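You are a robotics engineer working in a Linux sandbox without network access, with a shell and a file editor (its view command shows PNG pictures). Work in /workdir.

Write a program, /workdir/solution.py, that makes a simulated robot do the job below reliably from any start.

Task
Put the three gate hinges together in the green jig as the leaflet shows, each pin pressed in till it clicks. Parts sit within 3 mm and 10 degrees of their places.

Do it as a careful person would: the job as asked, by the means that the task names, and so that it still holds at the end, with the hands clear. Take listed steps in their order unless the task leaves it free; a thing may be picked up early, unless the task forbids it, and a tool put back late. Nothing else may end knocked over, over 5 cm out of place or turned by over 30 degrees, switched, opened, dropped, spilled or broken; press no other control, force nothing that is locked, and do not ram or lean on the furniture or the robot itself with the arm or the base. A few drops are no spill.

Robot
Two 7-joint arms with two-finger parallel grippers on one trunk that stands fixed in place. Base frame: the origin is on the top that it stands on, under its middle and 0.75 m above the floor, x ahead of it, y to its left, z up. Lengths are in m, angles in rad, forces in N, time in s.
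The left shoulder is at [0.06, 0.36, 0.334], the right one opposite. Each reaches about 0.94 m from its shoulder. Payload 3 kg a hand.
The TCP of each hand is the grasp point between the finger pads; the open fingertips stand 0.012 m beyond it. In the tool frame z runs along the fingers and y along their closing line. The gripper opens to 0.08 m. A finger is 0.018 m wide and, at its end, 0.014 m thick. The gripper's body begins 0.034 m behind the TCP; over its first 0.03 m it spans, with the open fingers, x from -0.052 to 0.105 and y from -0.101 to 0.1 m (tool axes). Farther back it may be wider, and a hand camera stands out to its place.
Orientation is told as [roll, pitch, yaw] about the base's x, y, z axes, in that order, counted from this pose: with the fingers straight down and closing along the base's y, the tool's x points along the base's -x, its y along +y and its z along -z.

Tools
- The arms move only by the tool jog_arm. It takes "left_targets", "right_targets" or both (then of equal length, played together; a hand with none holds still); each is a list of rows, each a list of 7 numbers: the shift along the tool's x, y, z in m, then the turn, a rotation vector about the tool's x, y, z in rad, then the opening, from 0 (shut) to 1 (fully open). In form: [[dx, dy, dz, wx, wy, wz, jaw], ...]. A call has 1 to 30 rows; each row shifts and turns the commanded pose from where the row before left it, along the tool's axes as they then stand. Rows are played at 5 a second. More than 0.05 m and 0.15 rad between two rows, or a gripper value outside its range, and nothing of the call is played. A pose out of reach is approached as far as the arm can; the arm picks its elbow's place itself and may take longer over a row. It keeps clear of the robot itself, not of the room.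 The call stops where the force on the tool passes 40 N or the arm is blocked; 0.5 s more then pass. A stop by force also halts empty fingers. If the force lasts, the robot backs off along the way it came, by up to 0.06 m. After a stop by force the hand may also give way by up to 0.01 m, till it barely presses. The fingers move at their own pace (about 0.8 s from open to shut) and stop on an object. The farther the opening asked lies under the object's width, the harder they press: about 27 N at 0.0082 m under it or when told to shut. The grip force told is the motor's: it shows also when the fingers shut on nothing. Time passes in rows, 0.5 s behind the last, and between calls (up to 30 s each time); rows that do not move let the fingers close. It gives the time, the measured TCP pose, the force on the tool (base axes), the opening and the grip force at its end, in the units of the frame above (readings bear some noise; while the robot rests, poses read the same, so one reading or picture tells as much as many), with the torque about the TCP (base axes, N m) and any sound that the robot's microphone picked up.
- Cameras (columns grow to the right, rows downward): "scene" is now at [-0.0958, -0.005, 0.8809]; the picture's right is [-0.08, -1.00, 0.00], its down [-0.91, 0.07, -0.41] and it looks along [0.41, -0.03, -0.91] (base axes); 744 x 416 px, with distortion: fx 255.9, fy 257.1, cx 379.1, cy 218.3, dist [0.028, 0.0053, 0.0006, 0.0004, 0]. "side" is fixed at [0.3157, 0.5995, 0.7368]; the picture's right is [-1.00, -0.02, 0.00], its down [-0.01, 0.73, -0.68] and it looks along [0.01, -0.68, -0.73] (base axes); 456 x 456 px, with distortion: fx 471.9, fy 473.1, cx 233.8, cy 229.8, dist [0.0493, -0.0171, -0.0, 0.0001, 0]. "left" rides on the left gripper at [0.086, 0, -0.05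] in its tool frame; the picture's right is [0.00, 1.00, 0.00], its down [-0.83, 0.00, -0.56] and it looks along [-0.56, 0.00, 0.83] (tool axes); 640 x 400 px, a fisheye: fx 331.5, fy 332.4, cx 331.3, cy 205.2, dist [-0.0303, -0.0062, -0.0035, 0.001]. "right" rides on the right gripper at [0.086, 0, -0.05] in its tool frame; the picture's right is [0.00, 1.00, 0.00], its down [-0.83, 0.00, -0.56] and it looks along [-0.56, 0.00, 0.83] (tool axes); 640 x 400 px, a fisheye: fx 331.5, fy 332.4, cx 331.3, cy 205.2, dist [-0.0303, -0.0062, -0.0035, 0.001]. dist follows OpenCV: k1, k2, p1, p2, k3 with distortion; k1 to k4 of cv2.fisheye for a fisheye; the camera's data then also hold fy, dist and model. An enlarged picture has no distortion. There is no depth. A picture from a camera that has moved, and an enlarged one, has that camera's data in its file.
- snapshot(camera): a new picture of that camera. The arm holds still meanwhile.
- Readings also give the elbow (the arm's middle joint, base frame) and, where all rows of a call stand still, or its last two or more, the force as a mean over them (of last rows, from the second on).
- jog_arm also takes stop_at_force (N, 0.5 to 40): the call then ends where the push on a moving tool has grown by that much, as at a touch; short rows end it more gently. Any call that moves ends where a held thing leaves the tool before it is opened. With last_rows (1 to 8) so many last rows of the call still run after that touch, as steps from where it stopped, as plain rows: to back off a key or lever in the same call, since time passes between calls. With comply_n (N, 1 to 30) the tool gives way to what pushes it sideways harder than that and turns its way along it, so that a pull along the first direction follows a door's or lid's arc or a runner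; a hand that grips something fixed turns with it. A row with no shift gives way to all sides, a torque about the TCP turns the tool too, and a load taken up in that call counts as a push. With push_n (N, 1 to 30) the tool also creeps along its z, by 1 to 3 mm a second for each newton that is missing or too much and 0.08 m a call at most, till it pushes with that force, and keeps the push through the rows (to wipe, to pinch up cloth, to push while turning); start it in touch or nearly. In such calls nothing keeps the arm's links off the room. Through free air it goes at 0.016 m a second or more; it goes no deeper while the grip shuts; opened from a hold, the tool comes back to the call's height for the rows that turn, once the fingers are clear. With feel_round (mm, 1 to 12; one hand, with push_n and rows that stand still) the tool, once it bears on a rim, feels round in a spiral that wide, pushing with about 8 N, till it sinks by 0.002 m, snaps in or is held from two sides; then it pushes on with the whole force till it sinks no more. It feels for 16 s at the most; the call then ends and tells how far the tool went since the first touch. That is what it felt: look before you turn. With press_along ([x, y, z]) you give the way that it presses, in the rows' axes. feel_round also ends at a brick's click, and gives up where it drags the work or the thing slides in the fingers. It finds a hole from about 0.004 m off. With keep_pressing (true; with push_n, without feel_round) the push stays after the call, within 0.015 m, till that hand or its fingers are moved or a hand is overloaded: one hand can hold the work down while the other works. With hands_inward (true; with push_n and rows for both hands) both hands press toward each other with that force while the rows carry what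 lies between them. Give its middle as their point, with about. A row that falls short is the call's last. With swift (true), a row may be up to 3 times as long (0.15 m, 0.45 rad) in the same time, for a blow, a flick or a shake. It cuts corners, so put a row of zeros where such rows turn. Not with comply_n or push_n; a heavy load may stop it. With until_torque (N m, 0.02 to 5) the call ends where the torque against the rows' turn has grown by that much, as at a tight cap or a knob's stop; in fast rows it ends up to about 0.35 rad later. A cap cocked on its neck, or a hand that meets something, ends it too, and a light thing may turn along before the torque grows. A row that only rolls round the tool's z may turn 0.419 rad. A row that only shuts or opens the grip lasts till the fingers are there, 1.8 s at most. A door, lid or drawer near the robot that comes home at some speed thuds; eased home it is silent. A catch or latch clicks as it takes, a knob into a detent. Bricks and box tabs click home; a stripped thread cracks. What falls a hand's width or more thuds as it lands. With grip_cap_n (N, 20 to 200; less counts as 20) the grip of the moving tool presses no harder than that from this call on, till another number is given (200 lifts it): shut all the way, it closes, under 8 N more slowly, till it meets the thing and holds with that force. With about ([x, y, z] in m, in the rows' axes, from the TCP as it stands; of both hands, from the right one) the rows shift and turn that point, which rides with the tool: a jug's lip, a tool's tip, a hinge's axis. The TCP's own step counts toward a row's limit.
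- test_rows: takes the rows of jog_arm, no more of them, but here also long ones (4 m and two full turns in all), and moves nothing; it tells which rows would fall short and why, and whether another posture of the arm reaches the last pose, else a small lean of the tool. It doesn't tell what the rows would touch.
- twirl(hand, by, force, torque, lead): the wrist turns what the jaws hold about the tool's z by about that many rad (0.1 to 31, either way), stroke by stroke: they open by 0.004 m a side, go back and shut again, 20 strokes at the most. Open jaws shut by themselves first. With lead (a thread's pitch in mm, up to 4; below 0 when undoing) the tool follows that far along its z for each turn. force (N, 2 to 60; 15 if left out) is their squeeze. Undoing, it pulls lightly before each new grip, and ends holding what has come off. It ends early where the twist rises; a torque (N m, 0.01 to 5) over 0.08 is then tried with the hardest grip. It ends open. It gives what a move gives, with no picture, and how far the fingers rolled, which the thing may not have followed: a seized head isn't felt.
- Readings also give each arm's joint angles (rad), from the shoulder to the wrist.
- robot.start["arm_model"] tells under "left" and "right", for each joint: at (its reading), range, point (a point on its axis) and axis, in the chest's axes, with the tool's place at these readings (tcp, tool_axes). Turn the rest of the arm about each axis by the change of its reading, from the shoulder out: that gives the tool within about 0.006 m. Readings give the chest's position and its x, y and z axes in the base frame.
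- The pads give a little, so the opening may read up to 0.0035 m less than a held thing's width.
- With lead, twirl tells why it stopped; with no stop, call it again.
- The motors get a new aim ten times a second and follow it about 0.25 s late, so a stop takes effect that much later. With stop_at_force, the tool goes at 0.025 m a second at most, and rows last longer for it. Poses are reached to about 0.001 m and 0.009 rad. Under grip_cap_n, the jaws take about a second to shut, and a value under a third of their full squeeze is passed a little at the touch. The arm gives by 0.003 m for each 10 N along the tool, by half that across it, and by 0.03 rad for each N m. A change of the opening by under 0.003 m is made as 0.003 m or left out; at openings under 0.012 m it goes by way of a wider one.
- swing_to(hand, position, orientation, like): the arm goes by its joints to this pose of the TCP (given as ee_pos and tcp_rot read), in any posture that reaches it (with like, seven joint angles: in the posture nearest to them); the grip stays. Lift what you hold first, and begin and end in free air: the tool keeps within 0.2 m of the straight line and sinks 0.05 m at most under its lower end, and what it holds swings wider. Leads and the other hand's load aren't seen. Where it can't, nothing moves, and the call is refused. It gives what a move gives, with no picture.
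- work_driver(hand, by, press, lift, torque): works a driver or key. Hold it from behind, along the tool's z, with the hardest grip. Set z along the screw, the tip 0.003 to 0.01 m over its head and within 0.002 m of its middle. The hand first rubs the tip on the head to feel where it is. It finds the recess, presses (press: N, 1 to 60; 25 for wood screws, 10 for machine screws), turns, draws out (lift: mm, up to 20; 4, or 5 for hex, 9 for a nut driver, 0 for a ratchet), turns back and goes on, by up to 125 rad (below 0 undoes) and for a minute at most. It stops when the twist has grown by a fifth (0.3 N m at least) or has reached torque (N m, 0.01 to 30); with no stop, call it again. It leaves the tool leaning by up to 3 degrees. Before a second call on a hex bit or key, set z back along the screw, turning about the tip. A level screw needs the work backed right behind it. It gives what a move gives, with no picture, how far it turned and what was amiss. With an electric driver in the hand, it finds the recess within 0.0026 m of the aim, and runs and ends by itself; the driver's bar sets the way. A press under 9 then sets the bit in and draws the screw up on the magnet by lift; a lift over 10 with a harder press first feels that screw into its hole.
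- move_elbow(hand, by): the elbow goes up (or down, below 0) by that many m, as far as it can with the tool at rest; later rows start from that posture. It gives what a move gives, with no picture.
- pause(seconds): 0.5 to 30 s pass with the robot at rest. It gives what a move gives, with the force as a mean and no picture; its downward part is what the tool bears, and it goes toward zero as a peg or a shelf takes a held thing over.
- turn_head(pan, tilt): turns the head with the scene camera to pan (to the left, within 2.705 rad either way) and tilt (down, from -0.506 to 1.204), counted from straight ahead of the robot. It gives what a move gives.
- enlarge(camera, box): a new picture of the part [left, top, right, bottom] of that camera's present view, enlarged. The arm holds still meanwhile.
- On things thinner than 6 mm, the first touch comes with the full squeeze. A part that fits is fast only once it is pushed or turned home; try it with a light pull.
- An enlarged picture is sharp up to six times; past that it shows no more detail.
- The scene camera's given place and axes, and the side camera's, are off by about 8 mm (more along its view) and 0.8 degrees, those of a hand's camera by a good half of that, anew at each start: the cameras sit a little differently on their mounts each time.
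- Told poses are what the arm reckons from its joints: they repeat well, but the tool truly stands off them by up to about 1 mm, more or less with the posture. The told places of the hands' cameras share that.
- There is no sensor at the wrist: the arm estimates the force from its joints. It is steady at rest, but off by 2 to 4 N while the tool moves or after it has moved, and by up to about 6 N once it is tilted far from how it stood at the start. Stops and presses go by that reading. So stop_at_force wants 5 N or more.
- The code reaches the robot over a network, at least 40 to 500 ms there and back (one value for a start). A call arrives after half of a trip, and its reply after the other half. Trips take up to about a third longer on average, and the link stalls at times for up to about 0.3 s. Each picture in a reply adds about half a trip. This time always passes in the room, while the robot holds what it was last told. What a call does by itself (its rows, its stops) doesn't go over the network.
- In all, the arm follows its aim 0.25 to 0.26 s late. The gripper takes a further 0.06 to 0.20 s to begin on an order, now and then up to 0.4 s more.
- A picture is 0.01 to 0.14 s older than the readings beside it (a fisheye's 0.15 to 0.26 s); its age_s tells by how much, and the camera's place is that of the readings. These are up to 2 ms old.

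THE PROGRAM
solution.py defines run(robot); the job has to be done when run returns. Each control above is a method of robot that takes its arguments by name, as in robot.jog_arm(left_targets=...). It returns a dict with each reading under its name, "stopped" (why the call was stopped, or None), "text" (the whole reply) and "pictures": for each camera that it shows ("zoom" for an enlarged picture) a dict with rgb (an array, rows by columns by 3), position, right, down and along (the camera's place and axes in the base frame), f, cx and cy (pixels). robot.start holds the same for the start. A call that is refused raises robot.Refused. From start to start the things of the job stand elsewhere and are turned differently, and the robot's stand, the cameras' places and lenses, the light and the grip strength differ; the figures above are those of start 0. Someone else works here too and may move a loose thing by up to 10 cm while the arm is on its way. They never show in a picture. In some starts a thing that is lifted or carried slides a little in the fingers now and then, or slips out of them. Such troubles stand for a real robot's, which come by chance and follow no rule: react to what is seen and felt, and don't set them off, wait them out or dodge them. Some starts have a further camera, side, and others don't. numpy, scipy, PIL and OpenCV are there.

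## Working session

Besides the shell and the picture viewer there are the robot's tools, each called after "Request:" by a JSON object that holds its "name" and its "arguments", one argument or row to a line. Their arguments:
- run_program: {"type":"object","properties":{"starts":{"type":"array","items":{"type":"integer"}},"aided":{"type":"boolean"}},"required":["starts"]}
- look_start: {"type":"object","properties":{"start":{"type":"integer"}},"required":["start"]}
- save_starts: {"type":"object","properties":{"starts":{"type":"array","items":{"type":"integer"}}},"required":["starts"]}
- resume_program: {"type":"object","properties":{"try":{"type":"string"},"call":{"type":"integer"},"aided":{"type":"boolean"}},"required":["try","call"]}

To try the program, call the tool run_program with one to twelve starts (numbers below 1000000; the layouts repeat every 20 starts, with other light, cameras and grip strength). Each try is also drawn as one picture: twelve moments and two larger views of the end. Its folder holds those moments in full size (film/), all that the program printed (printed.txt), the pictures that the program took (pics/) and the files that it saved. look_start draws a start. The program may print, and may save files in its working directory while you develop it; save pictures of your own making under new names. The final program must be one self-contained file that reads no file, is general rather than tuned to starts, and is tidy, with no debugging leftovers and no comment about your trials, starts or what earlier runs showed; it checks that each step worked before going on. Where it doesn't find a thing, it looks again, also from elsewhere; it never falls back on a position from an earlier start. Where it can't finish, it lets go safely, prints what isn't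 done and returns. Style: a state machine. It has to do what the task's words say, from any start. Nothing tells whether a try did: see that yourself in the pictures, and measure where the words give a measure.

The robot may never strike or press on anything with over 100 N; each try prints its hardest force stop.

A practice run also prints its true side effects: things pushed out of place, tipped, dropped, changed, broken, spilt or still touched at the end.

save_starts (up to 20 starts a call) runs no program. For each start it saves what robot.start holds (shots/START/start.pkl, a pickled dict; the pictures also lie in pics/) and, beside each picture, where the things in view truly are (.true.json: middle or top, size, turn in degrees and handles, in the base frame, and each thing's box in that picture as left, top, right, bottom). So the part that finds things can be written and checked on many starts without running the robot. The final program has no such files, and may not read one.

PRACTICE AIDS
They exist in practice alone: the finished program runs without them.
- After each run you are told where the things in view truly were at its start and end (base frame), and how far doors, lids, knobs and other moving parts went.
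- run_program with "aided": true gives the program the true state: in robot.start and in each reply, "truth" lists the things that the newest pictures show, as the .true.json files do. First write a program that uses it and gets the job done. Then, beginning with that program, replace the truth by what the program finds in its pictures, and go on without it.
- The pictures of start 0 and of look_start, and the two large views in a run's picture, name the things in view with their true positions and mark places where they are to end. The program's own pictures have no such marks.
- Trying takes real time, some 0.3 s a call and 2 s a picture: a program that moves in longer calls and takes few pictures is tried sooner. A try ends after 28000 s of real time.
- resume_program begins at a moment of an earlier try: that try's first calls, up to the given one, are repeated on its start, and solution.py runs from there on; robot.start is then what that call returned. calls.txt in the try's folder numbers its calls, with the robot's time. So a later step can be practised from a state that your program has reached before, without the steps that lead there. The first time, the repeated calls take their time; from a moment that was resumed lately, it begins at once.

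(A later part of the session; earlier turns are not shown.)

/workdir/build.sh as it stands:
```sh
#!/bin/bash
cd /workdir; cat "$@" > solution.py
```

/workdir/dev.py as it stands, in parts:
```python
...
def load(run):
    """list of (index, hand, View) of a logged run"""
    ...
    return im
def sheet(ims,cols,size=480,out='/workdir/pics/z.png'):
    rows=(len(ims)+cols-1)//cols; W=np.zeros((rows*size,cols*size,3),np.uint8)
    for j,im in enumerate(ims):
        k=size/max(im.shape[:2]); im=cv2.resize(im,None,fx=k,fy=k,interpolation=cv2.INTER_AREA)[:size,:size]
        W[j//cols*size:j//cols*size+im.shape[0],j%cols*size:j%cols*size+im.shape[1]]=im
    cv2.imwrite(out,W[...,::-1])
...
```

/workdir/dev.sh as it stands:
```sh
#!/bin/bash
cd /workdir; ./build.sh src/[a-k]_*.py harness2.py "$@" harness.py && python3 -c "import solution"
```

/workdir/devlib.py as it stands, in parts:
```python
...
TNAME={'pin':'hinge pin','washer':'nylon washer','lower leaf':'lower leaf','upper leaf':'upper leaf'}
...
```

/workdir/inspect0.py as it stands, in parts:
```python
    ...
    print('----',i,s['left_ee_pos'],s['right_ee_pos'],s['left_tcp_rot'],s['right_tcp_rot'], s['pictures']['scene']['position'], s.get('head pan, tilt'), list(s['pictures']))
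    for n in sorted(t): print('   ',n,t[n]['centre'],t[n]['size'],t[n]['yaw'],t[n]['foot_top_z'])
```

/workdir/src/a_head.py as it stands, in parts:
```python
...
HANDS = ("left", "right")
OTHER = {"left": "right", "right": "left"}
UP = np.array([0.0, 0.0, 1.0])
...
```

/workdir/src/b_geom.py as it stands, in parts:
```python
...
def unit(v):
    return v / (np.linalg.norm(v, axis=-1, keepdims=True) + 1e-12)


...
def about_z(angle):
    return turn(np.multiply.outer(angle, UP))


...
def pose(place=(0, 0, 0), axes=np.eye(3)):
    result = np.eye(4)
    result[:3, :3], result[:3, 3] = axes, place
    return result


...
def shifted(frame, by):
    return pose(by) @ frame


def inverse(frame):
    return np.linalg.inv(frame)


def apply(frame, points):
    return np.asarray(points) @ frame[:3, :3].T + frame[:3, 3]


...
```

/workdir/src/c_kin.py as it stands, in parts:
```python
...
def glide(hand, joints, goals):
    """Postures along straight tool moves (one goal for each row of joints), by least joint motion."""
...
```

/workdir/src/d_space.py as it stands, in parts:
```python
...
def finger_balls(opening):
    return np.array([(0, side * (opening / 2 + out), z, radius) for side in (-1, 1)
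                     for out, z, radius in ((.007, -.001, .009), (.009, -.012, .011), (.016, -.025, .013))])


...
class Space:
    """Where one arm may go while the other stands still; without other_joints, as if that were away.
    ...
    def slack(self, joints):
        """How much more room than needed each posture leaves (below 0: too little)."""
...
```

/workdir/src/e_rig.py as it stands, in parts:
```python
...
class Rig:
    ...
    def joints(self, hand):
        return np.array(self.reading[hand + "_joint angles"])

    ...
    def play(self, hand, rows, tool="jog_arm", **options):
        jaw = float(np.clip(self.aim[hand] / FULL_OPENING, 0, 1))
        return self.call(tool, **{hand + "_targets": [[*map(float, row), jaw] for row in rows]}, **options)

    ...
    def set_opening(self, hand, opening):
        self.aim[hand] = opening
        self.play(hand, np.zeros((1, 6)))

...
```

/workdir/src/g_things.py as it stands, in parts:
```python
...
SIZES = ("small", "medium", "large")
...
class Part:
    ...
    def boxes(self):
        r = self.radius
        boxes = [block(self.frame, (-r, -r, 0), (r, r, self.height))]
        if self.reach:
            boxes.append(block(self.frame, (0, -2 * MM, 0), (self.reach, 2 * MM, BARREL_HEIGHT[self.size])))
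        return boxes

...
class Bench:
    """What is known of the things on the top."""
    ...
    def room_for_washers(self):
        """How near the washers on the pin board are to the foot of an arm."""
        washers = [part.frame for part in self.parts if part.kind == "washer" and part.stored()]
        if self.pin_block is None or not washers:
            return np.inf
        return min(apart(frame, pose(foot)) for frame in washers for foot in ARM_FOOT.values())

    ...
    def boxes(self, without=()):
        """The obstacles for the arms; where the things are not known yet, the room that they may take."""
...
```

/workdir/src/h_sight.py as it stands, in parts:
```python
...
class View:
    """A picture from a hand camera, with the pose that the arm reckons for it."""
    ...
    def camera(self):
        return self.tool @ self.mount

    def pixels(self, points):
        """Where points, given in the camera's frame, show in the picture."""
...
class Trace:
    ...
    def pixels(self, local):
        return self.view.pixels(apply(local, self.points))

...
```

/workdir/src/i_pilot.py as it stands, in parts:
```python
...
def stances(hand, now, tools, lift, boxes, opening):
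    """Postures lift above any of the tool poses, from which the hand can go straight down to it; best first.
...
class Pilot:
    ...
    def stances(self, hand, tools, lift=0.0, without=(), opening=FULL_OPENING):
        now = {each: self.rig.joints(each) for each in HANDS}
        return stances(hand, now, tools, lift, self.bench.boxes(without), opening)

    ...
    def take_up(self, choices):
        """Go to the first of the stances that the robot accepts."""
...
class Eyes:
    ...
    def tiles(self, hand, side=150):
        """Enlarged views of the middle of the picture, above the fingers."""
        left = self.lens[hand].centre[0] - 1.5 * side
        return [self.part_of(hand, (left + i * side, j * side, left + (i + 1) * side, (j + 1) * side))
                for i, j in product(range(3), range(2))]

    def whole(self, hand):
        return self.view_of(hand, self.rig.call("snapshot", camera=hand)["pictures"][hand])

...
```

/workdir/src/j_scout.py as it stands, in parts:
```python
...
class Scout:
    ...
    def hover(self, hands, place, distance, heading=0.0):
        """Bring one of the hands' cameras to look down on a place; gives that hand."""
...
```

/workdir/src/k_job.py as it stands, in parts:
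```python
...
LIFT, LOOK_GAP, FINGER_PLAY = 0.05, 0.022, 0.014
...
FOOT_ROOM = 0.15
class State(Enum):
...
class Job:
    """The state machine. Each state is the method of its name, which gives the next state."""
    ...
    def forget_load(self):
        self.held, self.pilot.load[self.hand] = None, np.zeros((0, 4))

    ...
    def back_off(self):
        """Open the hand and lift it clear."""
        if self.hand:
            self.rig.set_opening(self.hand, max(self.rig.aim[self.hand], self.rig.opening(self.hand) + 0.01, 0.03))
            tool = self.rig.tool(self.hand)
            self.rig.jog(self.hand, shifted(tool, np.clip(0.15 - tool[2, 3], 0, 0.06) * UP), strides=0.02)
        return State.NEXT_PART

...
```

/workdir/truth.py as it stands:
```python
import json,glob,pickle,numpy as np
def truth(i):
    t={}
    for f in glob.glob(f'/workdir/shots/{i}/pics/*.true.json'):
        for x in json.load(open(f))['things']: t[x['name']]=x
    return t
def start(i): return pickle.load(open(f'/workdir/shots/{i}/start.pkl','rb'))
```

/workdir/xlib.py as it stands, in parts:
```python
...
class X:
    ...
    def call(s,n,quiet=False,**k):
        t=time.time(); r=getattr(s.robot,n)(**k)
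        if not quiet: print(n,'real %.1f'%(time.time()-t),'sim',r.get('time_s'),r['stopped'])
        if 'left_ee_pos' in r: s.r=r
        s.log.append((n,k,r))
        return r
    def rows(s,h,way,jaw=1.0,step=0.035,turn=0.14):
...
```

```bash
cd /workdir && cp -r src src_v4 && cat > drop2.py <<'E'

KEEP_RGB=False
def fling(self,rng):
    """let the held part fall somewhere on its way to the seat"""
    rig,part,hand=self.rig,self.part,self.hand
    tool=rig.tool(hand); to=shifted(self.bench.jig@part.seat@inverse(self.held),(part.depth+LOOK_GAP)*UP)
    d=to[:3,3]-tool[:3,3]; s=rng.uniform(.1,.95); v=rng.uniform(.01,.04)
    T=shifted(tool,d*s-2*v*unit(d)+rng.normal(size=3)*(.02,.01,0)); T[2,3]=max(T[2,3],tool[2,3])+rng.uniform(0,.03)
    for up in (0,.03,.06,.09):
        try:
            tools=[pose(T[:3,3]+up*UP,about_z(a)@T[:3,:3]) for a in rng.uniform(-1,1,6)]
            sp=Space(hand,rig.joints(OTHER[hand]),self.bench.boxes(),np.r_[finger_balls(.04),self.pilot.load[hand]],1.)
            ch=[c for c in self.pilot.stances(hand,tools,opening=.04)[:20] if sp.slack(glide(hand,c.joints,shifted(c.tool,4*v*unit(d)))[0]).min()>0.002]
            self.pilot.take_up(ch)
            rig.aim[hand]=self.grip.width+.014
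            rig.play(hand,rig.rows(hand,[shifted(rig.tool(hand),4*v*unit(d))],v*1.01)); break
        except Trouble as e: print(e)
    rig.set_opening(hand,self.grip.width+.014)
    print('# DROP',part.name,'s %.2f v %.2f'%(s,v*5),rig.tool(hand)[:3,3],'call',self.rig.robot.n)
def _pack(v):
    d=dict(v.__dict__); d['image']=cv2.imencode('.jpg',v.image,[cv2.IMWRITE_JPEG_QUALITY,98,cv2.IMWRITE_JPEG_SAMPLING_FACTOR,cv2.IMWRITE_JPEG_SAMPLING_FACTOR_444])[1]; return d
_carry=Job.carry
def _drop(self):
    rig,part,hand,bench=self.rig,self.part,self.hand,self.bench
    rng=np.random.default_rng(int(rig.reading['time_s']*10))
    below=[p for p in bench.parts[:bench.parts.index(part)] if p.size==part.size]
    if all(p.seated for p in below) and part.kind!='upper leaf' and rng.uniform()<.6: return _carry(self)
    fling(self,rng)
    place=rig.tool(hand)[:3,3]; self.forget_load(); part.frame=None; part.seated=False; part.dropped=True
    self.back_off(); n0=self.rig.robot.n; scans=[]
    for aside,heading in ((0.1,0.3),(0,0),(-0.1,-0.3)):
        try: h=self.scout.hover(HANDS,(max(place[0],.22),place[1]+aside),.3,heading)
        except Trouble: continue
        scans.append([_pack(v) for v in [self.eyes.whole(h)]+self.eyes.tiles(h)])
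    rig.call('snapshot',camera='scene'); now={}
    for n,k,r in self.rig.robot.log[n0:]:
        for y in r.get('truth',[]): now[y['name']]=y
    _pickle.dump(dict(index=bench.parts.index(part),place=place,scans=scans,now=now,call=n0,mount=self.eyes.mount,joints={h:rig.joints(h) for h in HANDS},
        jig=bench.jig,leaflet=bench.leaflet,pin_block=bench.pin_block,parts=[(p.frame,p.home,p.seated) for p in bench.parts]),open('drop%02d.pkl'%bench.parts.index(part),'wb'))
    return State.NEXT_PART
Job.carry=_drop
def _next(self):
    self.bench.surveyed=True
    for part in self.bench.parts:
        if not hasattr(part,'dropped') and part.tries<1 and part.frame is not None and not part.seated:
            self.part=part; self.insertions=0
            if part.kind=='washer' and not self.slid and self.bench.room_for_washers()<FOOT_ROOM: return State.SLIDE_BOARD
            part.tries+=1; return State.APPROACH
    return State.PARK
Job.next_part=_next
E
./dev.sh drop2.py && python3 -c "
import cv2,numpy as np
print(cv2.__version__, len(cv2.imencode('.jpg',np.zeros((9,9,3),np.uint8),[cv2.IMWRITE_JPEG_QUALITY,98,cv2.IMWRITE_JPEG_SAMPLING_FACTOR,cv2.IMWRITE_JPEG_SAMPLING_FACTOR_444])[1]))"
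```

```text
4.12.0 636
```

Request:
{"name": "run_program", "arguments": {
  "starts": [1,2,4,12,5,7,9,10],
  "aided": true
}}

```text
start 1: the program ran to its end; ended at 517 s after 541 calls; force stops 0; side effects: none; picture: runs/027_start1/film.png
truly, at the start (base frame, m): hinge jig middle [0.255, -0.033, 0.014], turned 86.0 degrees; small lower leaf middle [0.239, 0.196, 0.032], turned -96.0 degrees; small nylon washer middle [0.292, -0.36, 0.023], turned -81.0 degrees; small upper leaf middle [0.385, 0.323, 0.039], turned -96.0 degrees; medium lower leaf middle [0.256, 0.335, 0.036], turned -96.0 degrees; medium nylon washer middle [0.275, -0.241, 0.023], turned -81.0 degrees; medium upper leaf middle [0.375, 0.253, 0.043], turned -96.0 degrees; large lower leaf middle [0.253, 0.265, 0.039], turned -96.0 degrees; large nylon washer middle [0.284, -0.301, 0.023], turned -81.0 degrees; large upper leaf middle [0.365, 0.184, 0.048], turned -96.0 degrees; small hinge pin middle [0.363, -0.289, 0.037], turned 9.0 degrees; medium hinge pin middle [0.372, -0.348, 0.037], turned 9.0 degrees; large hinge pin middle [0.354, -0.229, 0.037], turned 9.0 degrees; hinge leaflet middle [0.552, 0.033, 0.133], turned -88.0 degrees; hinge leaf board middle [0.31, 0.26, 0.006], turned -96.0 degrees; hinge pin board middle [0.323, -0.295, 0.014], turned -81.0 degrees
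truly, at the end (base frame, m): hinge jig middle [0.255, -0.033, 0.014], turned 87.0 degrees; small lower leaf middle [0.243, -0.118, 0.033], turned 87.0 degrees; small nylon washer middle [0.264, -0.119, 0.057], turned -64.0 degrees; small upper leaf middle [0.401, 0.095, 0.007], turned 77.0 degrees; medium lower leaf middle [0.26, 0.205, 0.036], turned -99.0 degrees; medium nylon washer middle [0.279, -0.083, 0.015], turned 131.0 degrees; medium upper leaf middle [0.324, 0.001, 0.015], turned -1.0 degrees; large lower leaf middle [0.247, 0.053, 0.04], turned 87.0 degrees; large nylon washer middle [0.284, -0.301, 0.023], turned -81.0 degrees; large upper leaf middle [0.452, 0.003, 0.031], turned -32.0 degrees; small hinge pin middle [0.264, -0.119, 0.058], turned 6.0 degrees; medium hinge pin middle [0.36, -0.268, 0.034], turned -11.0 degrees; large hinge pin middle [0.32, -0.258, 0.028], turned 161.0 degrees

start 2: the program ran to its end; ended at 549 s after 596 calls; force stops 0; side effects: none; picture: runs/027_start2/film.png
truly, at the start (base frame, m): hinge jig middle [0.316, -0.022, 0.014], turned -14.0 degrees; small lower leaf middle [0.235, 0.187, 0.032], turned -97.0 degrees; small nylon washer middle [0.254, -0.326, 0.023], turned -99.0 degrees; small upper leaf middle [0.383, 0.31, 0.039], turned -97.0 degrees; medium lower leaf middle [0.254, 0.325, 0.036], turned -97.0 degrees; medium nylon washer middle [0.273, -0.207, 0.023], turned -99.0 degrees; medium upper leaf middle [0.371, 0.241, 0.043], turned -97.0 degrees; large lower leaf middle [0.25, 0.255, 0.039], turned -97.0 degrees; large nylon washer middle [0.264, -0.267, 0.023], turned -99.0 degrees; large upper leaf middle [0.36, 0.172, 0.048], turned -97.0 degrees; small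 hinge pin middle [0.343, -0.279, 0.037], turned -9.0 degrees; medium hinge pin middle [0.333, -0.339, 0.037], turned -9.0 degrees; large hinge pin middle [0.352, -0.22, 0.037], turned -9.0 degrees; hinge leaflet middle [0.584, -0.038, 0.133], turned -87.0 degrees; hinge leaf board middle [0.306, 0.249, 0.006], turned -97.0 degrees; hinge pin board middle [0.303, -0.273, 0.014], turned -99.0 degrees
truly, at the end (base frame, m): hinge jig middle [0.316, -0.022, 0.014], turned -14.0 degrees; small lower leaf middle [0.235, 0.005, 0.033], turned -14.0 degrees; small nylon washer middle [0.2, -0.065, 0.01], turned 151.0 degrees; small upper leaf middle [0.271, 0.129, 0.028], turned -113.0 degrees; medium lower leaf middle [0.318, -0.014, 0.037], turned -15.0 degrees; medium nylon washer middle [0.312, -0.038, 0.064], turned -84.0 degrees; medium upper leaf middle [0.342, 0.115, 0.032], turned -83.0 degrees; large lower leaf middle [0.364, 0.035, 0.028], turned -113.0 degrees; large nylon washer middle [0.283, -0.296, 0.014], turned -154.0 degrees; large upper leaf middle [0.435, 0.12, 0.009], turned -121.0 degrees; small hinge pin middle [0.229, -0.099, 0.006], turned -14.0 degrees; medium hinge pin middle [0.312, -0.038, 0.065], turned 6.0 degrees; large hinge pin middle [0.337, -0.148, 0.008], turned -167.0 degrees

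start 4: the program ran to its end; ended at 496 s after 546 calls; force stops 0; side effects: none; picture: runs/027_start4/film.png
truly, at the start (base frame, m): hinge jig middle [0.27, -0.046, 0.014], turned 37.0 degrees; small lower leaf middle [0.237, 0.197, 0.032], turned -91.0 degrees; small nylon washer middle [0.306, -0.41, 0.023], turned -56.0 degrees; small upper leaf middle [0.373, 0.334, 0.039], turned -91.0 degrees; medium lower leaf middle [0.244, 0.337, 0.036], turned -91.0 degrees; medium nylon washer middle [0.239, -0.311, 0.023], turned -56.0 degrees; medium upper leaf middle [0.368, 0.264, 0.043], turned -91.0 degrees; large lower leaf middle [0.246, 0.267, 0.039], turned -91.0 degrees; large nylon washer middle [0.272, -0.361, 0.023], turned -56.0 degrees; large upper leaf middle [0.363, 0.195, 0.048], turned -91.0 degrees; small hinge pin middle [0.338, -0.315, 0.037], turned 34.0 degrees; medium hinge pin middle [0.372, -0.365, 0.037], turned 34.0 degrees; large hinge pin middle [0.305, -0.266, 0.037], turned 34.0 degrees; hinge leaflet middle [0.58, -0.09, 0.133], turned -97.0 degrees; hinge pin board middle [0.305, -0.338, 0.014], turned -56.0 degrees; hinge leaf board middle [0.303, 0.266, 0.006], turned -91.0 degrees
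truly, at the end (base frame, m):

start 12: the program ran to its end; ended at 484 s after 606 calls; force stops 0; side effects: none; picture: runs/027_start12/film.png
truly, at the start (base frame, m): hinge jig middle [0.297, -0.023, 0.014], turned 34.0 degrees; small lower leaf middle [0.247, 0.176, 0.032], turned -85.0 degrees; small nylon washer middle [0.309, -0.379, 0.023], turned -84.0 degrees; small upper leaf middle [0.367, 0.327, 0.039], turned -85.0 degrees; medium lower leaf middle [0.238, 0.315, 0.036], turned -85.0 degrees; medium nylon washer middle [0.297, -0.26, 0.023], turned -84.0 degrees; medium upper leaf middle [0.37, 0.256, 0.043], turned -85.0 degrees; large lower leaf middle [0.248, 0.246, 0.039], turned -85.0 degrees; large nylon washer middle [0.303, -0.319, 0.023], turned -84.0 degrees; large upper leaf middle [0.373, 0.186, 0.048], turned -85.0 degrees; small hinge pin middle [0.383, -0.311, 0.037], turned 6.0 degrees; medium hinge pin middle [0.389, -0.371, 0.037], turned 6.0 degrees; large hinge pin middle [0.377, -0.251, 0.037], turned 6.0 degrees; hinge leaflet middle [0.579, -0.055, 0.133], turned -96.0 degrees; hinge leaf board middle [0.305, 0.251, 0.006], turned -85.0 degrees; hinge pin board middle [0.343, -0.315, 0.014], turned -84.0 degrees
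truly, at the end (base frame, m): hinge jig middle [0.297, -0.023, 0.014], turned 34.0 degrees; small lower leaf middle [0.223, -0.065, 0.033], turned 35.0 degrees; small nylon washer middle [0.299, -0.209, 0.003], turned -127.0 degrees; small upper leaf middle [0.297, 0.134, 0.015], turned -112.0 degrees; medium lower leaf middle [0.254, 0.097, 0.008], turned -174.0 degrees; medium nylon washer middle [0.248, -0.206, 0.003], turned 74.0 degrees; medium upper leaf middle [0.332, 0.163, 0.043], turned -114.0 degrees; large lower leaf middle [0.359, 0.036, 0.04], turned 35.0 degrees; large nylon washer middle [0.361, -0.099, 0.003], turned -90.0 degrees; large upper leaf middle [0.397, 0.079, 0.018], turned -110.0 degrees; small hinge pin middle [0.346, -0.144, 0.006], turned 3.0 degrees; medium hinge pin middle [0.325, -0.184, 0.007], turned 88.0 degrees; large hinge pin middle [0.376, 0.013, 0.072], turned 31.0 degrees

start 5: the program ran to its end; ended at 463 s after 606 calls; force stops 1, the hardest at 40 N; side effects: none; picture: runs/027_start5/film.png
truly, at the start (base frame, m): hinge jig middle [0.24, -0.015, 0.014], turned 78.0 degrees; small lower leaf middle [0.251, 0.18, 0.032], turned -90.0 degrees; small nylon washer middle [0.263, -0.394, 0.023], turned -67.0 degrees; small upper leaf middle [0.384, 0.32, 0.039], turned -90.0 degrees; medium lower leaf middle [0.254, 0.32, 0.036], turned -90.0 degrees; medium nylon washer middle [0.216, -0.284, 0.023], turned -67.0 degrees; medium upper leaf middle [0.38, 0.25, 0.043], turned -90.0 degrees; large lower leaf middle [0.258, 0.25, 0.039], turned -90.0 degrees; large nylon washer middle [0.24, -0.339, 0.023], turned -67.0 degrees; large upper leaf middle [0.377, 0.18, 0.048], turned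 -90.0 degrees; small hinge pin middle [0.313, -0.307, 0.037], turned 23.0 degrees; medium hinge pin middle [0.337, -0.362, 0.037], turned 23.0 degrees; large hinge pin middle [0.289, -0.252, 0.037], turned 23.0 degrees; hinge leaflet middle [0.572, 0.079, 0.133], turned -94.0 degrees; hinge leaf board middle [0.315, 0.25, 0.006], turned -90.0 degrees
truly, at the end (base frame, m): hinge jig middle [0.24, -0.015, 0.014], turned 78.0 degrees; small lower leaf middle [0.186, 0.03, 0.019], turned 54.0 degrees; small nylon washer middle [0.218, -0.188, 0.003], turned -59.0 degrees; small upper leaf middle [0.325, 0.211, 0.039], turned -84.0 degrees; medium lower leaf middle [0.231, -0.013, 0.037], turned 78.0 degrees; medium nylon washer middle [0.223, -0.214, 0.003], turned -72.0 degrees; medium upper leaf middle [0.456, 0.261, 0.012], turned 22.0 degrees; large lower leaf middle [0.245, 0.071, 0.04], turned 78.0 degrees; large nylon washer middle [0.223, -0.036, 0.015], turned -57.0 degrees; large upper leaf middle [0.296, 0.166, 0.02], turned -178.0 degrees; small hinge pin middle [0.219, -0.12, 0.018], turned 24.0 degrees; medium hinge pin middle [0.245, -0.165, 0.014], turned -130.0 degrees; large hinge pin middle [0.273, 0.065, 0.072], turned 51.0 degrees

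start 7: the program ran to its end; ended at 611 s after 562 calls; force stops 0; side effects: none; picture: runs/027_start7/film.png
truly, at the start (base frame, m): hinge jig middle [0.317, -0.014, 0.014], turned 80.0 degrees; small lower leaf middle [0.229, 0.222, 0.032], turned -102.0 degrees; small nylon washer middle [0.226, -0.374, 0.023], turned -87.0 degrees; small upper leaf middle [0.388, 0.331, 0.039], turned -102.0 degrees; medium lower leaf middle [0.261, 0.358, 0.036], turned -102.0 degrees; medium nylon washer middle [0.22, -0.254, 0.023], turned -87.0 degrees; medium upper leaf middle [0.37, 0.263, 0.043], turned -102.0 degrees; large lower leaf middle [0.25, 0.289, 0.039], turned -102.0 degrees; large nylon washer middle [0.223, -0.314, 0.023], turned -87.0 degrees; large upper leaf middle [0.352, 0.196, 0.048], turned -102.0 degrees; small hinge pin middle [0.303, -0.31, 0.037], turned 3.0 degrees; medium hinge pin middle [0.306, -0.37, 0.037], turned 3.0 degrees; large hinge pin middle [0.3, -0.25, 0.037], turned 3.0 degrees; hinge leaflet middle [0.566, -0.107, 0.133], turned -85.0 degrees; hinge leaf board middle [0.306, 0.277, 0.006], turned -102.0 degrees; hinge pin board middle [0.263, -0.312, 0.014], turned -87.0 degrees
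truly, at the end (base frame, m):

start 9: the program ran to its end; ended at 527 s after 554 calls; force stops 0; side effects: none; picture: runs/027_start9/film.png
truly, at the start (base frame, m): hinge jig middle [0.323, 0.024, 0.014], turned -175.0 degrees; small lower leaf middle [0.233, 0.168, 0.032], turned -94.0 degrees; small nylon washer middle [0.201, -0.344, 0.023], turned -93.0 degrees; small upper leaf middle [0.376, 0.298, 0.039], turned -94.0 degrees; medium lower leaf middle [0.247, 0.308, 0.036], turned -94.0 degrees; medium nylon washer middle [0.208, -0.224, 0.023], turned -93.0 degrees; medium upper leaf middle [0.367, 0.229, 0.043], turned -94.0 degrees; large lower leaf middle [0.245, 0.238, 0.039], turned -94.0 degrees; large nylon washer middle [0.204, -0.284, 0.023], turned -93.0 degrees; large upper leaf middle [0.359, 0.159, 0.048], turned -94.0 degrees; small hinge pin middle [0.284, -0.288, 0.037], turned -3.0 degrees; medium hinge pin middle [0.281, -0.348, 0.037], turned -3.0 degrees; large hinge pin middle [0.287, -0.228, 0.037], turned -3.0 degrees; hinge leaflet middle [0.579, -0.051, 0.133], turned -87.0 degrees; hinge leaf board middle [0.302, 0.233, 0.006], turned -94.0 degrees
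truly, at the end (base frame, m):

start 10: the program ran to its end; ended at 563 s after 518 calls; force stops 0; side effects: none; picture: runs/027_start10/film.png
truly, at the start (base frame, m): hinge jig middle [0.261, -0.144, 0.014], turned -173.0 degrees; small lower leaf middle [0.235, 0.118, 0.032], turned -91.0 degrees; small nylon washer middle [0.261, -0.423, 0.023], turned -106.0 degrees; small upper leaf middle [0.372, 0.254, 0.039], turned -91.0 degrees; medium lower leaf middle [0.242, 0.258, 0.036], turned -91.0 degrees; medium nylon washer middle [0.295, -0.308, 0.023], turned -106.0 degrees; medium upper leaf middle [0.366, 0.184, 0.043], turned -91.0 degrees; large lower leaf middle [0.244, 0.187, 0.039], turned -91.0 degrees; large nylon washer middle [0.278, -0.366, 0.023], turned -106.0 degrees; large upper leaf middle [0.361, 0.114, 0.048], turned -91.0 degrees; small hinge pin middle [0.355, -0.388, 0.037], turned -16.0 degrees; medium hinge pin middle [0.338, -0.445, 0.037], turned -16.0 degrees; large hinge pin middle [0.371, -0.33, 0.037], turned -16.0 degrees; hinge leaflet middle [0.545, -0.136, 0.133], turned -91.0 degrees; hinge leaf board middle [0.301, 0.186, 0.006], turned -91.0 degrees; hinge pin board middle [0.316, -0.377, 0.014], turned -106.0 degrees
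truly, at the end (base frame, m): hinge jig middle [0.261, -0.144, 0.014], turned -173.0 degrees; small lower leaf middle [0.346, -0.139, 0.033], turned -172.0 degrees; small nylon washer middle [0.292, -0.384, 0.014], turned 33.0 degrees; small upper leaf middle [0.352, 0.154, 0.018], turned -112.0 degrees; medium lower leaf middle [0.262, -0.153, 0.037], turned -172.0 degrees; medium nylon washer middle [0.239, -0.225, 0.003], turned -118.0 degrees; medium upper leaf middle [0.364, 0.23, 0.019], turned -177.0 degrees; large lower leaf middle [0.179, -0.168, 0.04], turned -173.0 degrees; large nylon washer middle [0.175, -0.141, 0.071], turned -109.0 degrees; large upper leaf middle [0.289, 0.041, 0.037], turned -72.0 degrees; small hinge pin middle [0.418, -0.406, 0.012], turned -146.0 degrees; medium hinge pin middle [0.259, -0.129, 0.065], turned 61.0 degrees; large hinge pin middle [0.175, -0.141, 0.072], turned -38.0 degrees
```

```bash
cd /workdir && du -sh runs/027* | head -8 && cat > drops.py <<'E'
from dev import *
exec(compile(open('/workdir/src/j_scout.py').read(),'j_scout','exec'))
def unpack(d):
    v=View.__new__(View); v.__dict__.update(d); v.image=cv2.imdecode(d['image'],1); return v
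def files(pat='027_*'): return sorted(glob.glob(f'/workdir/runs/{pat}/drop*.pkl'))
def case(f,pics=True):
    d=pickle.load(open(f,'rb')); b=Bench(); b.jig,b.leaflet,b.pin_block,b.surveyed=d['jig'],d['leaflet'],d['pin_block'],True
    for p,(fr,h,s) in zip(b.parts,d['parts']): p.frame,p.home,p.seated=fr,h,s
    d['bench'],d['part']=b,b.parts[d['index']]; d['name']=f.split('start')[1].replace('/drop',':')[:-4]
    if pics: d['scans']=[[unpack(v) for v in s] for s in d['scans']]
    d['true']=d['now'].get(tname(d['part'])); return d
def centre(part,frame): return apply(frame,((part.reach-part.radius)/2 if part.reach else 0,0,part.height/2))
def tname(p): return SIZES[p.size]+' '+TNAME[p.kind]
E
cat > t70.py <<'E'
from drops import *
groups={}
for f in files():
    d=case(f); x=d['true']; p=d['part']
    if x is None: print(d['name'],p.name,'not in view'); continue
    c=np.array(x['centre']); print(d['name'],p.name,'tilt',x['tilt'],'z',x['foot_top_z'],'away %.0f'%(1e3*np.linalg.norm(c[:2]-d['place'][:2])),len(d['scans']),end=' | ')
    best=None
    for s in d['scans']:
        for v in s[1:]:
            px=v.pixels(apply(inverse(v.camera),c)); m=min(*px,*(v.size-px))
            if best is None or m>best[0]: best=(m,v,px)
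    m,v,px=best; h=int(.06*v.focal[0]/np.linalg.norm(v.camera[:3,3]-c))
    im=cv2.getRectSubPix(v.image,(2*h,2*h),tuple(map(float,px))); im=cv2.resize(im,(240,240),interpolation=cv2.INTER_AREA); cv2.putText(im,d['name']+' t%d'%x['tilt'],(3,15),0,.5,(255,255,0),1)
    groups.setdefault(p.reach>0,[]).append(im)
sheet(groups[True],7,240,'pics/z1.png'); sheet(groups[False],7,240,'pics/z2.png'); print(v.size)
E
python3 t70.py
```

```text
134M	runs/027_start1
111M	runs/027_start10
144M	runs/027_start12
169M	runs/027_start2
124M	runs/027_start4
172M	runs/027_start5
148M	runs/027_start7
160M	runs/027_start9
1:01 medium lower leaf tilt 0 z [0.011, 0.06] away 86 3 | 1:04 medium pin tilt 90 z [0.025, 0.043] away 92 3 | 1:05 large pin tilt 112 z [0.008, 0.047] away 99 3 | 1:07 medium washer tilt 0 z [0.012, 0.017] away 68 3 | 1:09 small upper leaf tilt 90 z [-0.008, 0.022] away 151 3 | 1:10 medium upper leaf tilt 90 z [-0.009, 0.04] away 138 3 | 1:11 large upper leaf tilt 90 z [-0.006, 0.068] away 170 3 | 10:03 small pin tilt 104 z [0.0, 0.024] away 163 3 | 10:06 small washer tilt 180 z [0.011, 0.016] away 96 3 | 10:07 medium washer tilt 0 z [0.0, 0.005] away 45 3 | 10:09 small upper leaf tilt 90 z [0.003, 0.033] away 112 3 | 10:11 large upper leaf tilt 0 z [0.0, 0.073] away 54 3 | 12:01 medium lower leaf tilt 90 z [-0.01, 0.026] away 108 3 | 12:03 small pin tilt 0 z [0.0, 0.052] away 56 3 | 12:04 medium pin tilt 90 z [-0.002, 0.016] away 137 3 | 12:06 small washer tilt 0 z [0.0, 0.005] away 58 3 | 12:07 medium washer tilt 180 z [0.0, 0.005] away 116 3 | 12:08 large washer tilt 0 z [0.0, 0.005] away 31 3 | 12:09 small upper leaf tilt 81 z [-0.001, 0.03] away 71 3 | 12:10 medium upper leaf tilt 0 z [0.011, 0.076] away 97 3 | 12:11 large upper leaf tilt 79 z [-0.011, 0.048] away 75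 3 | 2:02 large lower leaf tilt 0 z [0.0, 0.056] away 59 3 | 2:03 small pin tilt 90 z [-0.001, 0.013] away 122 3 | 2:05 large pin tilt 90 z [-0.003, 0.019] away 86 3 | 2:06 small washer tilt 52 z [-0.003, 0.022] away 55 3 | 2:08 large washer tilt 180 z [0.011, 0.016] away 123 3 | 2:09 small upper leaf tilt 0 z [0.0, 0.056] away 118 3 | 2:10 medium upper leaf tilt 0 z [0.0, 0.065] away 93 3 | 2:11 large upper leaf tilt 90 z [-0.011, 0.029] away 180 3 | 4:02 large lower leaf tilt 0 z [0.011, 0.067] away 90 3 | 4:03 small pin tilt 0 z [0.027, 0.079] away 129 3 | 4:05 large pin tilt 0 z [0.012, 0.064] away 63 3 | 4:06 small washer tilt 0 z [0.0, 0.005] away 47 3 | 4:08 large washer not in view
4:09 small upper leaf not in view
4:10 medium upper leaf not in view
5:00 small lower leaf tilt 90 z [0.004, 0.034] away 79 3 | 5:03 small pin tilt 90 z [0.01, 0.026] away 48 3 | 5:04 medium pin tilt 73 z [-0.002, 0.03] away 49 3 | 5:06 small washer tilt 0 z [0.0, 0.005] away 32 3 | 5:07 medium washer tilt 0 z [0.0, 0.005] away 89 3 | 5:08 large washer tilt 0 z [0.012, 0.017] away 103 3 | 5:09 small upper leaf tilt 0 z [0.011, 0.067] away 103 3 | 5:10 medium upper leaf tilt 105 z [-0.014, 0.037] away 229 3 | 5:11 large upper leaf tilt 90 z [0.0, 0.04] away 116 3 | 7:00 small lower leaf tilt 0 z [0.012, 0.054] away 96 3 | 7:03 small pin tilt 110 z [-0.002, 0.03] away 43 3 | 7:06 small washer not in view
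7:07 medium washer not in view
7:09 small upper leaf not in view
7:10 medium upper leaf not in view
7:11 large upper leaf not in view
9:02 large lower leaf tilt 90 z [0.0, 0.04] away 187 3 | 9:04 medium pin tilt 90 z [-0.002, 0.016] away 401 3 | 9:05 large pin tilt 90 z [-0.003, 0.019] away 124 3 | 9:06 small washer not in view
9:07 medium washer not in view
9:08 large washer not in view
9:09 small upper leaf not in view
9:10 medium upper leaf not in view
[640 640]
```

View /workdir/pics/z1.png

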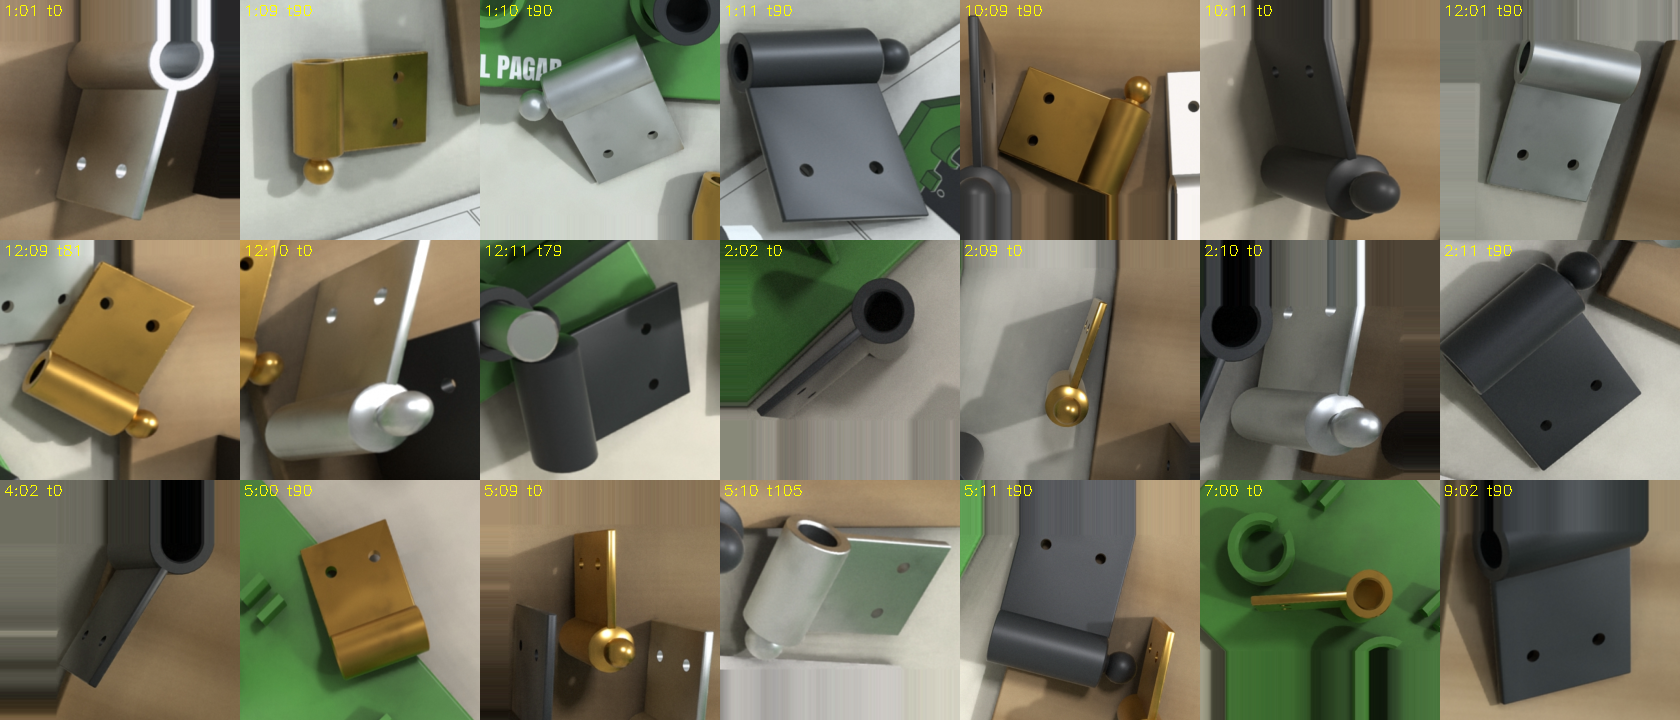

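View /workdir/pics/z2.png

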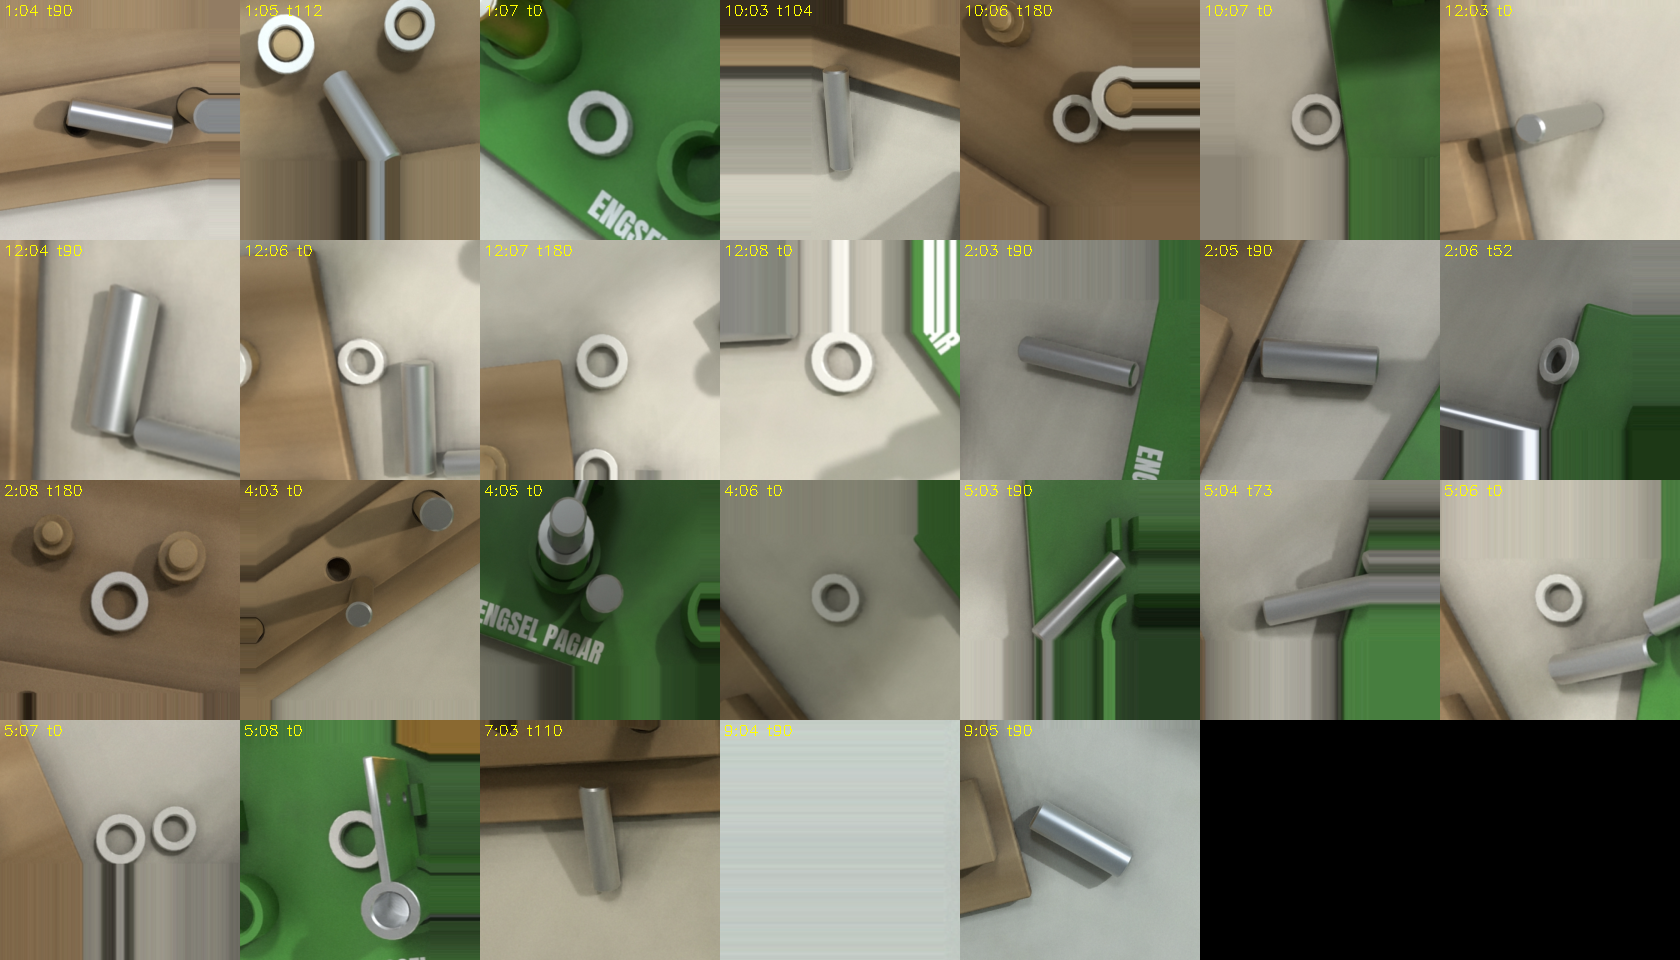

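```bash
cd /workdir && cat > t71.py <<'E'
from drops import *
ims=[]
for f in files():
    d=case(f)
    if d['true'] is None or d['name'] in('9:04',):
        print(d['name'],len(d['now']),d['place'],end=' | '); im=d['scans'][1][0].image[:330,60:600].copy(); cv2.putText(im,d['name'],(3,15),0,.5,(255,255,0),1); ims.append(im)
ims+= [0*ims[0]]*(-len(ims)%3)
cv2.imwrite('pics/z.png',np.concatenate([np.concatenate(ims[i:i+3],1) for i in range(0,len(ims),3)])[...,::-1])
E
python3 t71.py; grep -n "40 N\|stopped" runs/027_start5/printed.txt | cut -c1-250 | grep -v "stop_at_force" | head
```

```text
4:08 0 [ 0.343 -0.017  0.136] | 4:09 0 [0.35  0.168 0.143] | 4:10 0 [0.344 0.089 0.165] | 7:06 0 [ 0.312 -0.159  0.126] | 7:07 0 [ 0.22  -0.254  0.08 ] | 7:09 0 [ 0.283 -0.103  0.17 ] | 7:10 0 [ 0.301 -0.033  0.172] | 7:11 0 [0.352 0.086 0.197] | 9:04 16 [0.309 0.064 0.156] | 9:06 0 [ 0.335 -0.092  0.113] | 9:07 0 [0.342 0.007 0.127] | 9:08 0 [ 0.246 -0.158  0.112] | 9:09 0 [0.4   0.125 0.16 ] | 9:10 0 [0.312 0.071 0.155] | 263:  [305] 266s jog_arm l {'push_n': 22} p[0.2727, 0.065, 0.0921] r[-0.002, 0.004, 0.22] F[-0.4, -0.4, 1.9] w0.0154 heard: snap | stopped in row 3 (left hand): the force on the tool passed its limit at 40 N (the readings are from after the stop)
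```

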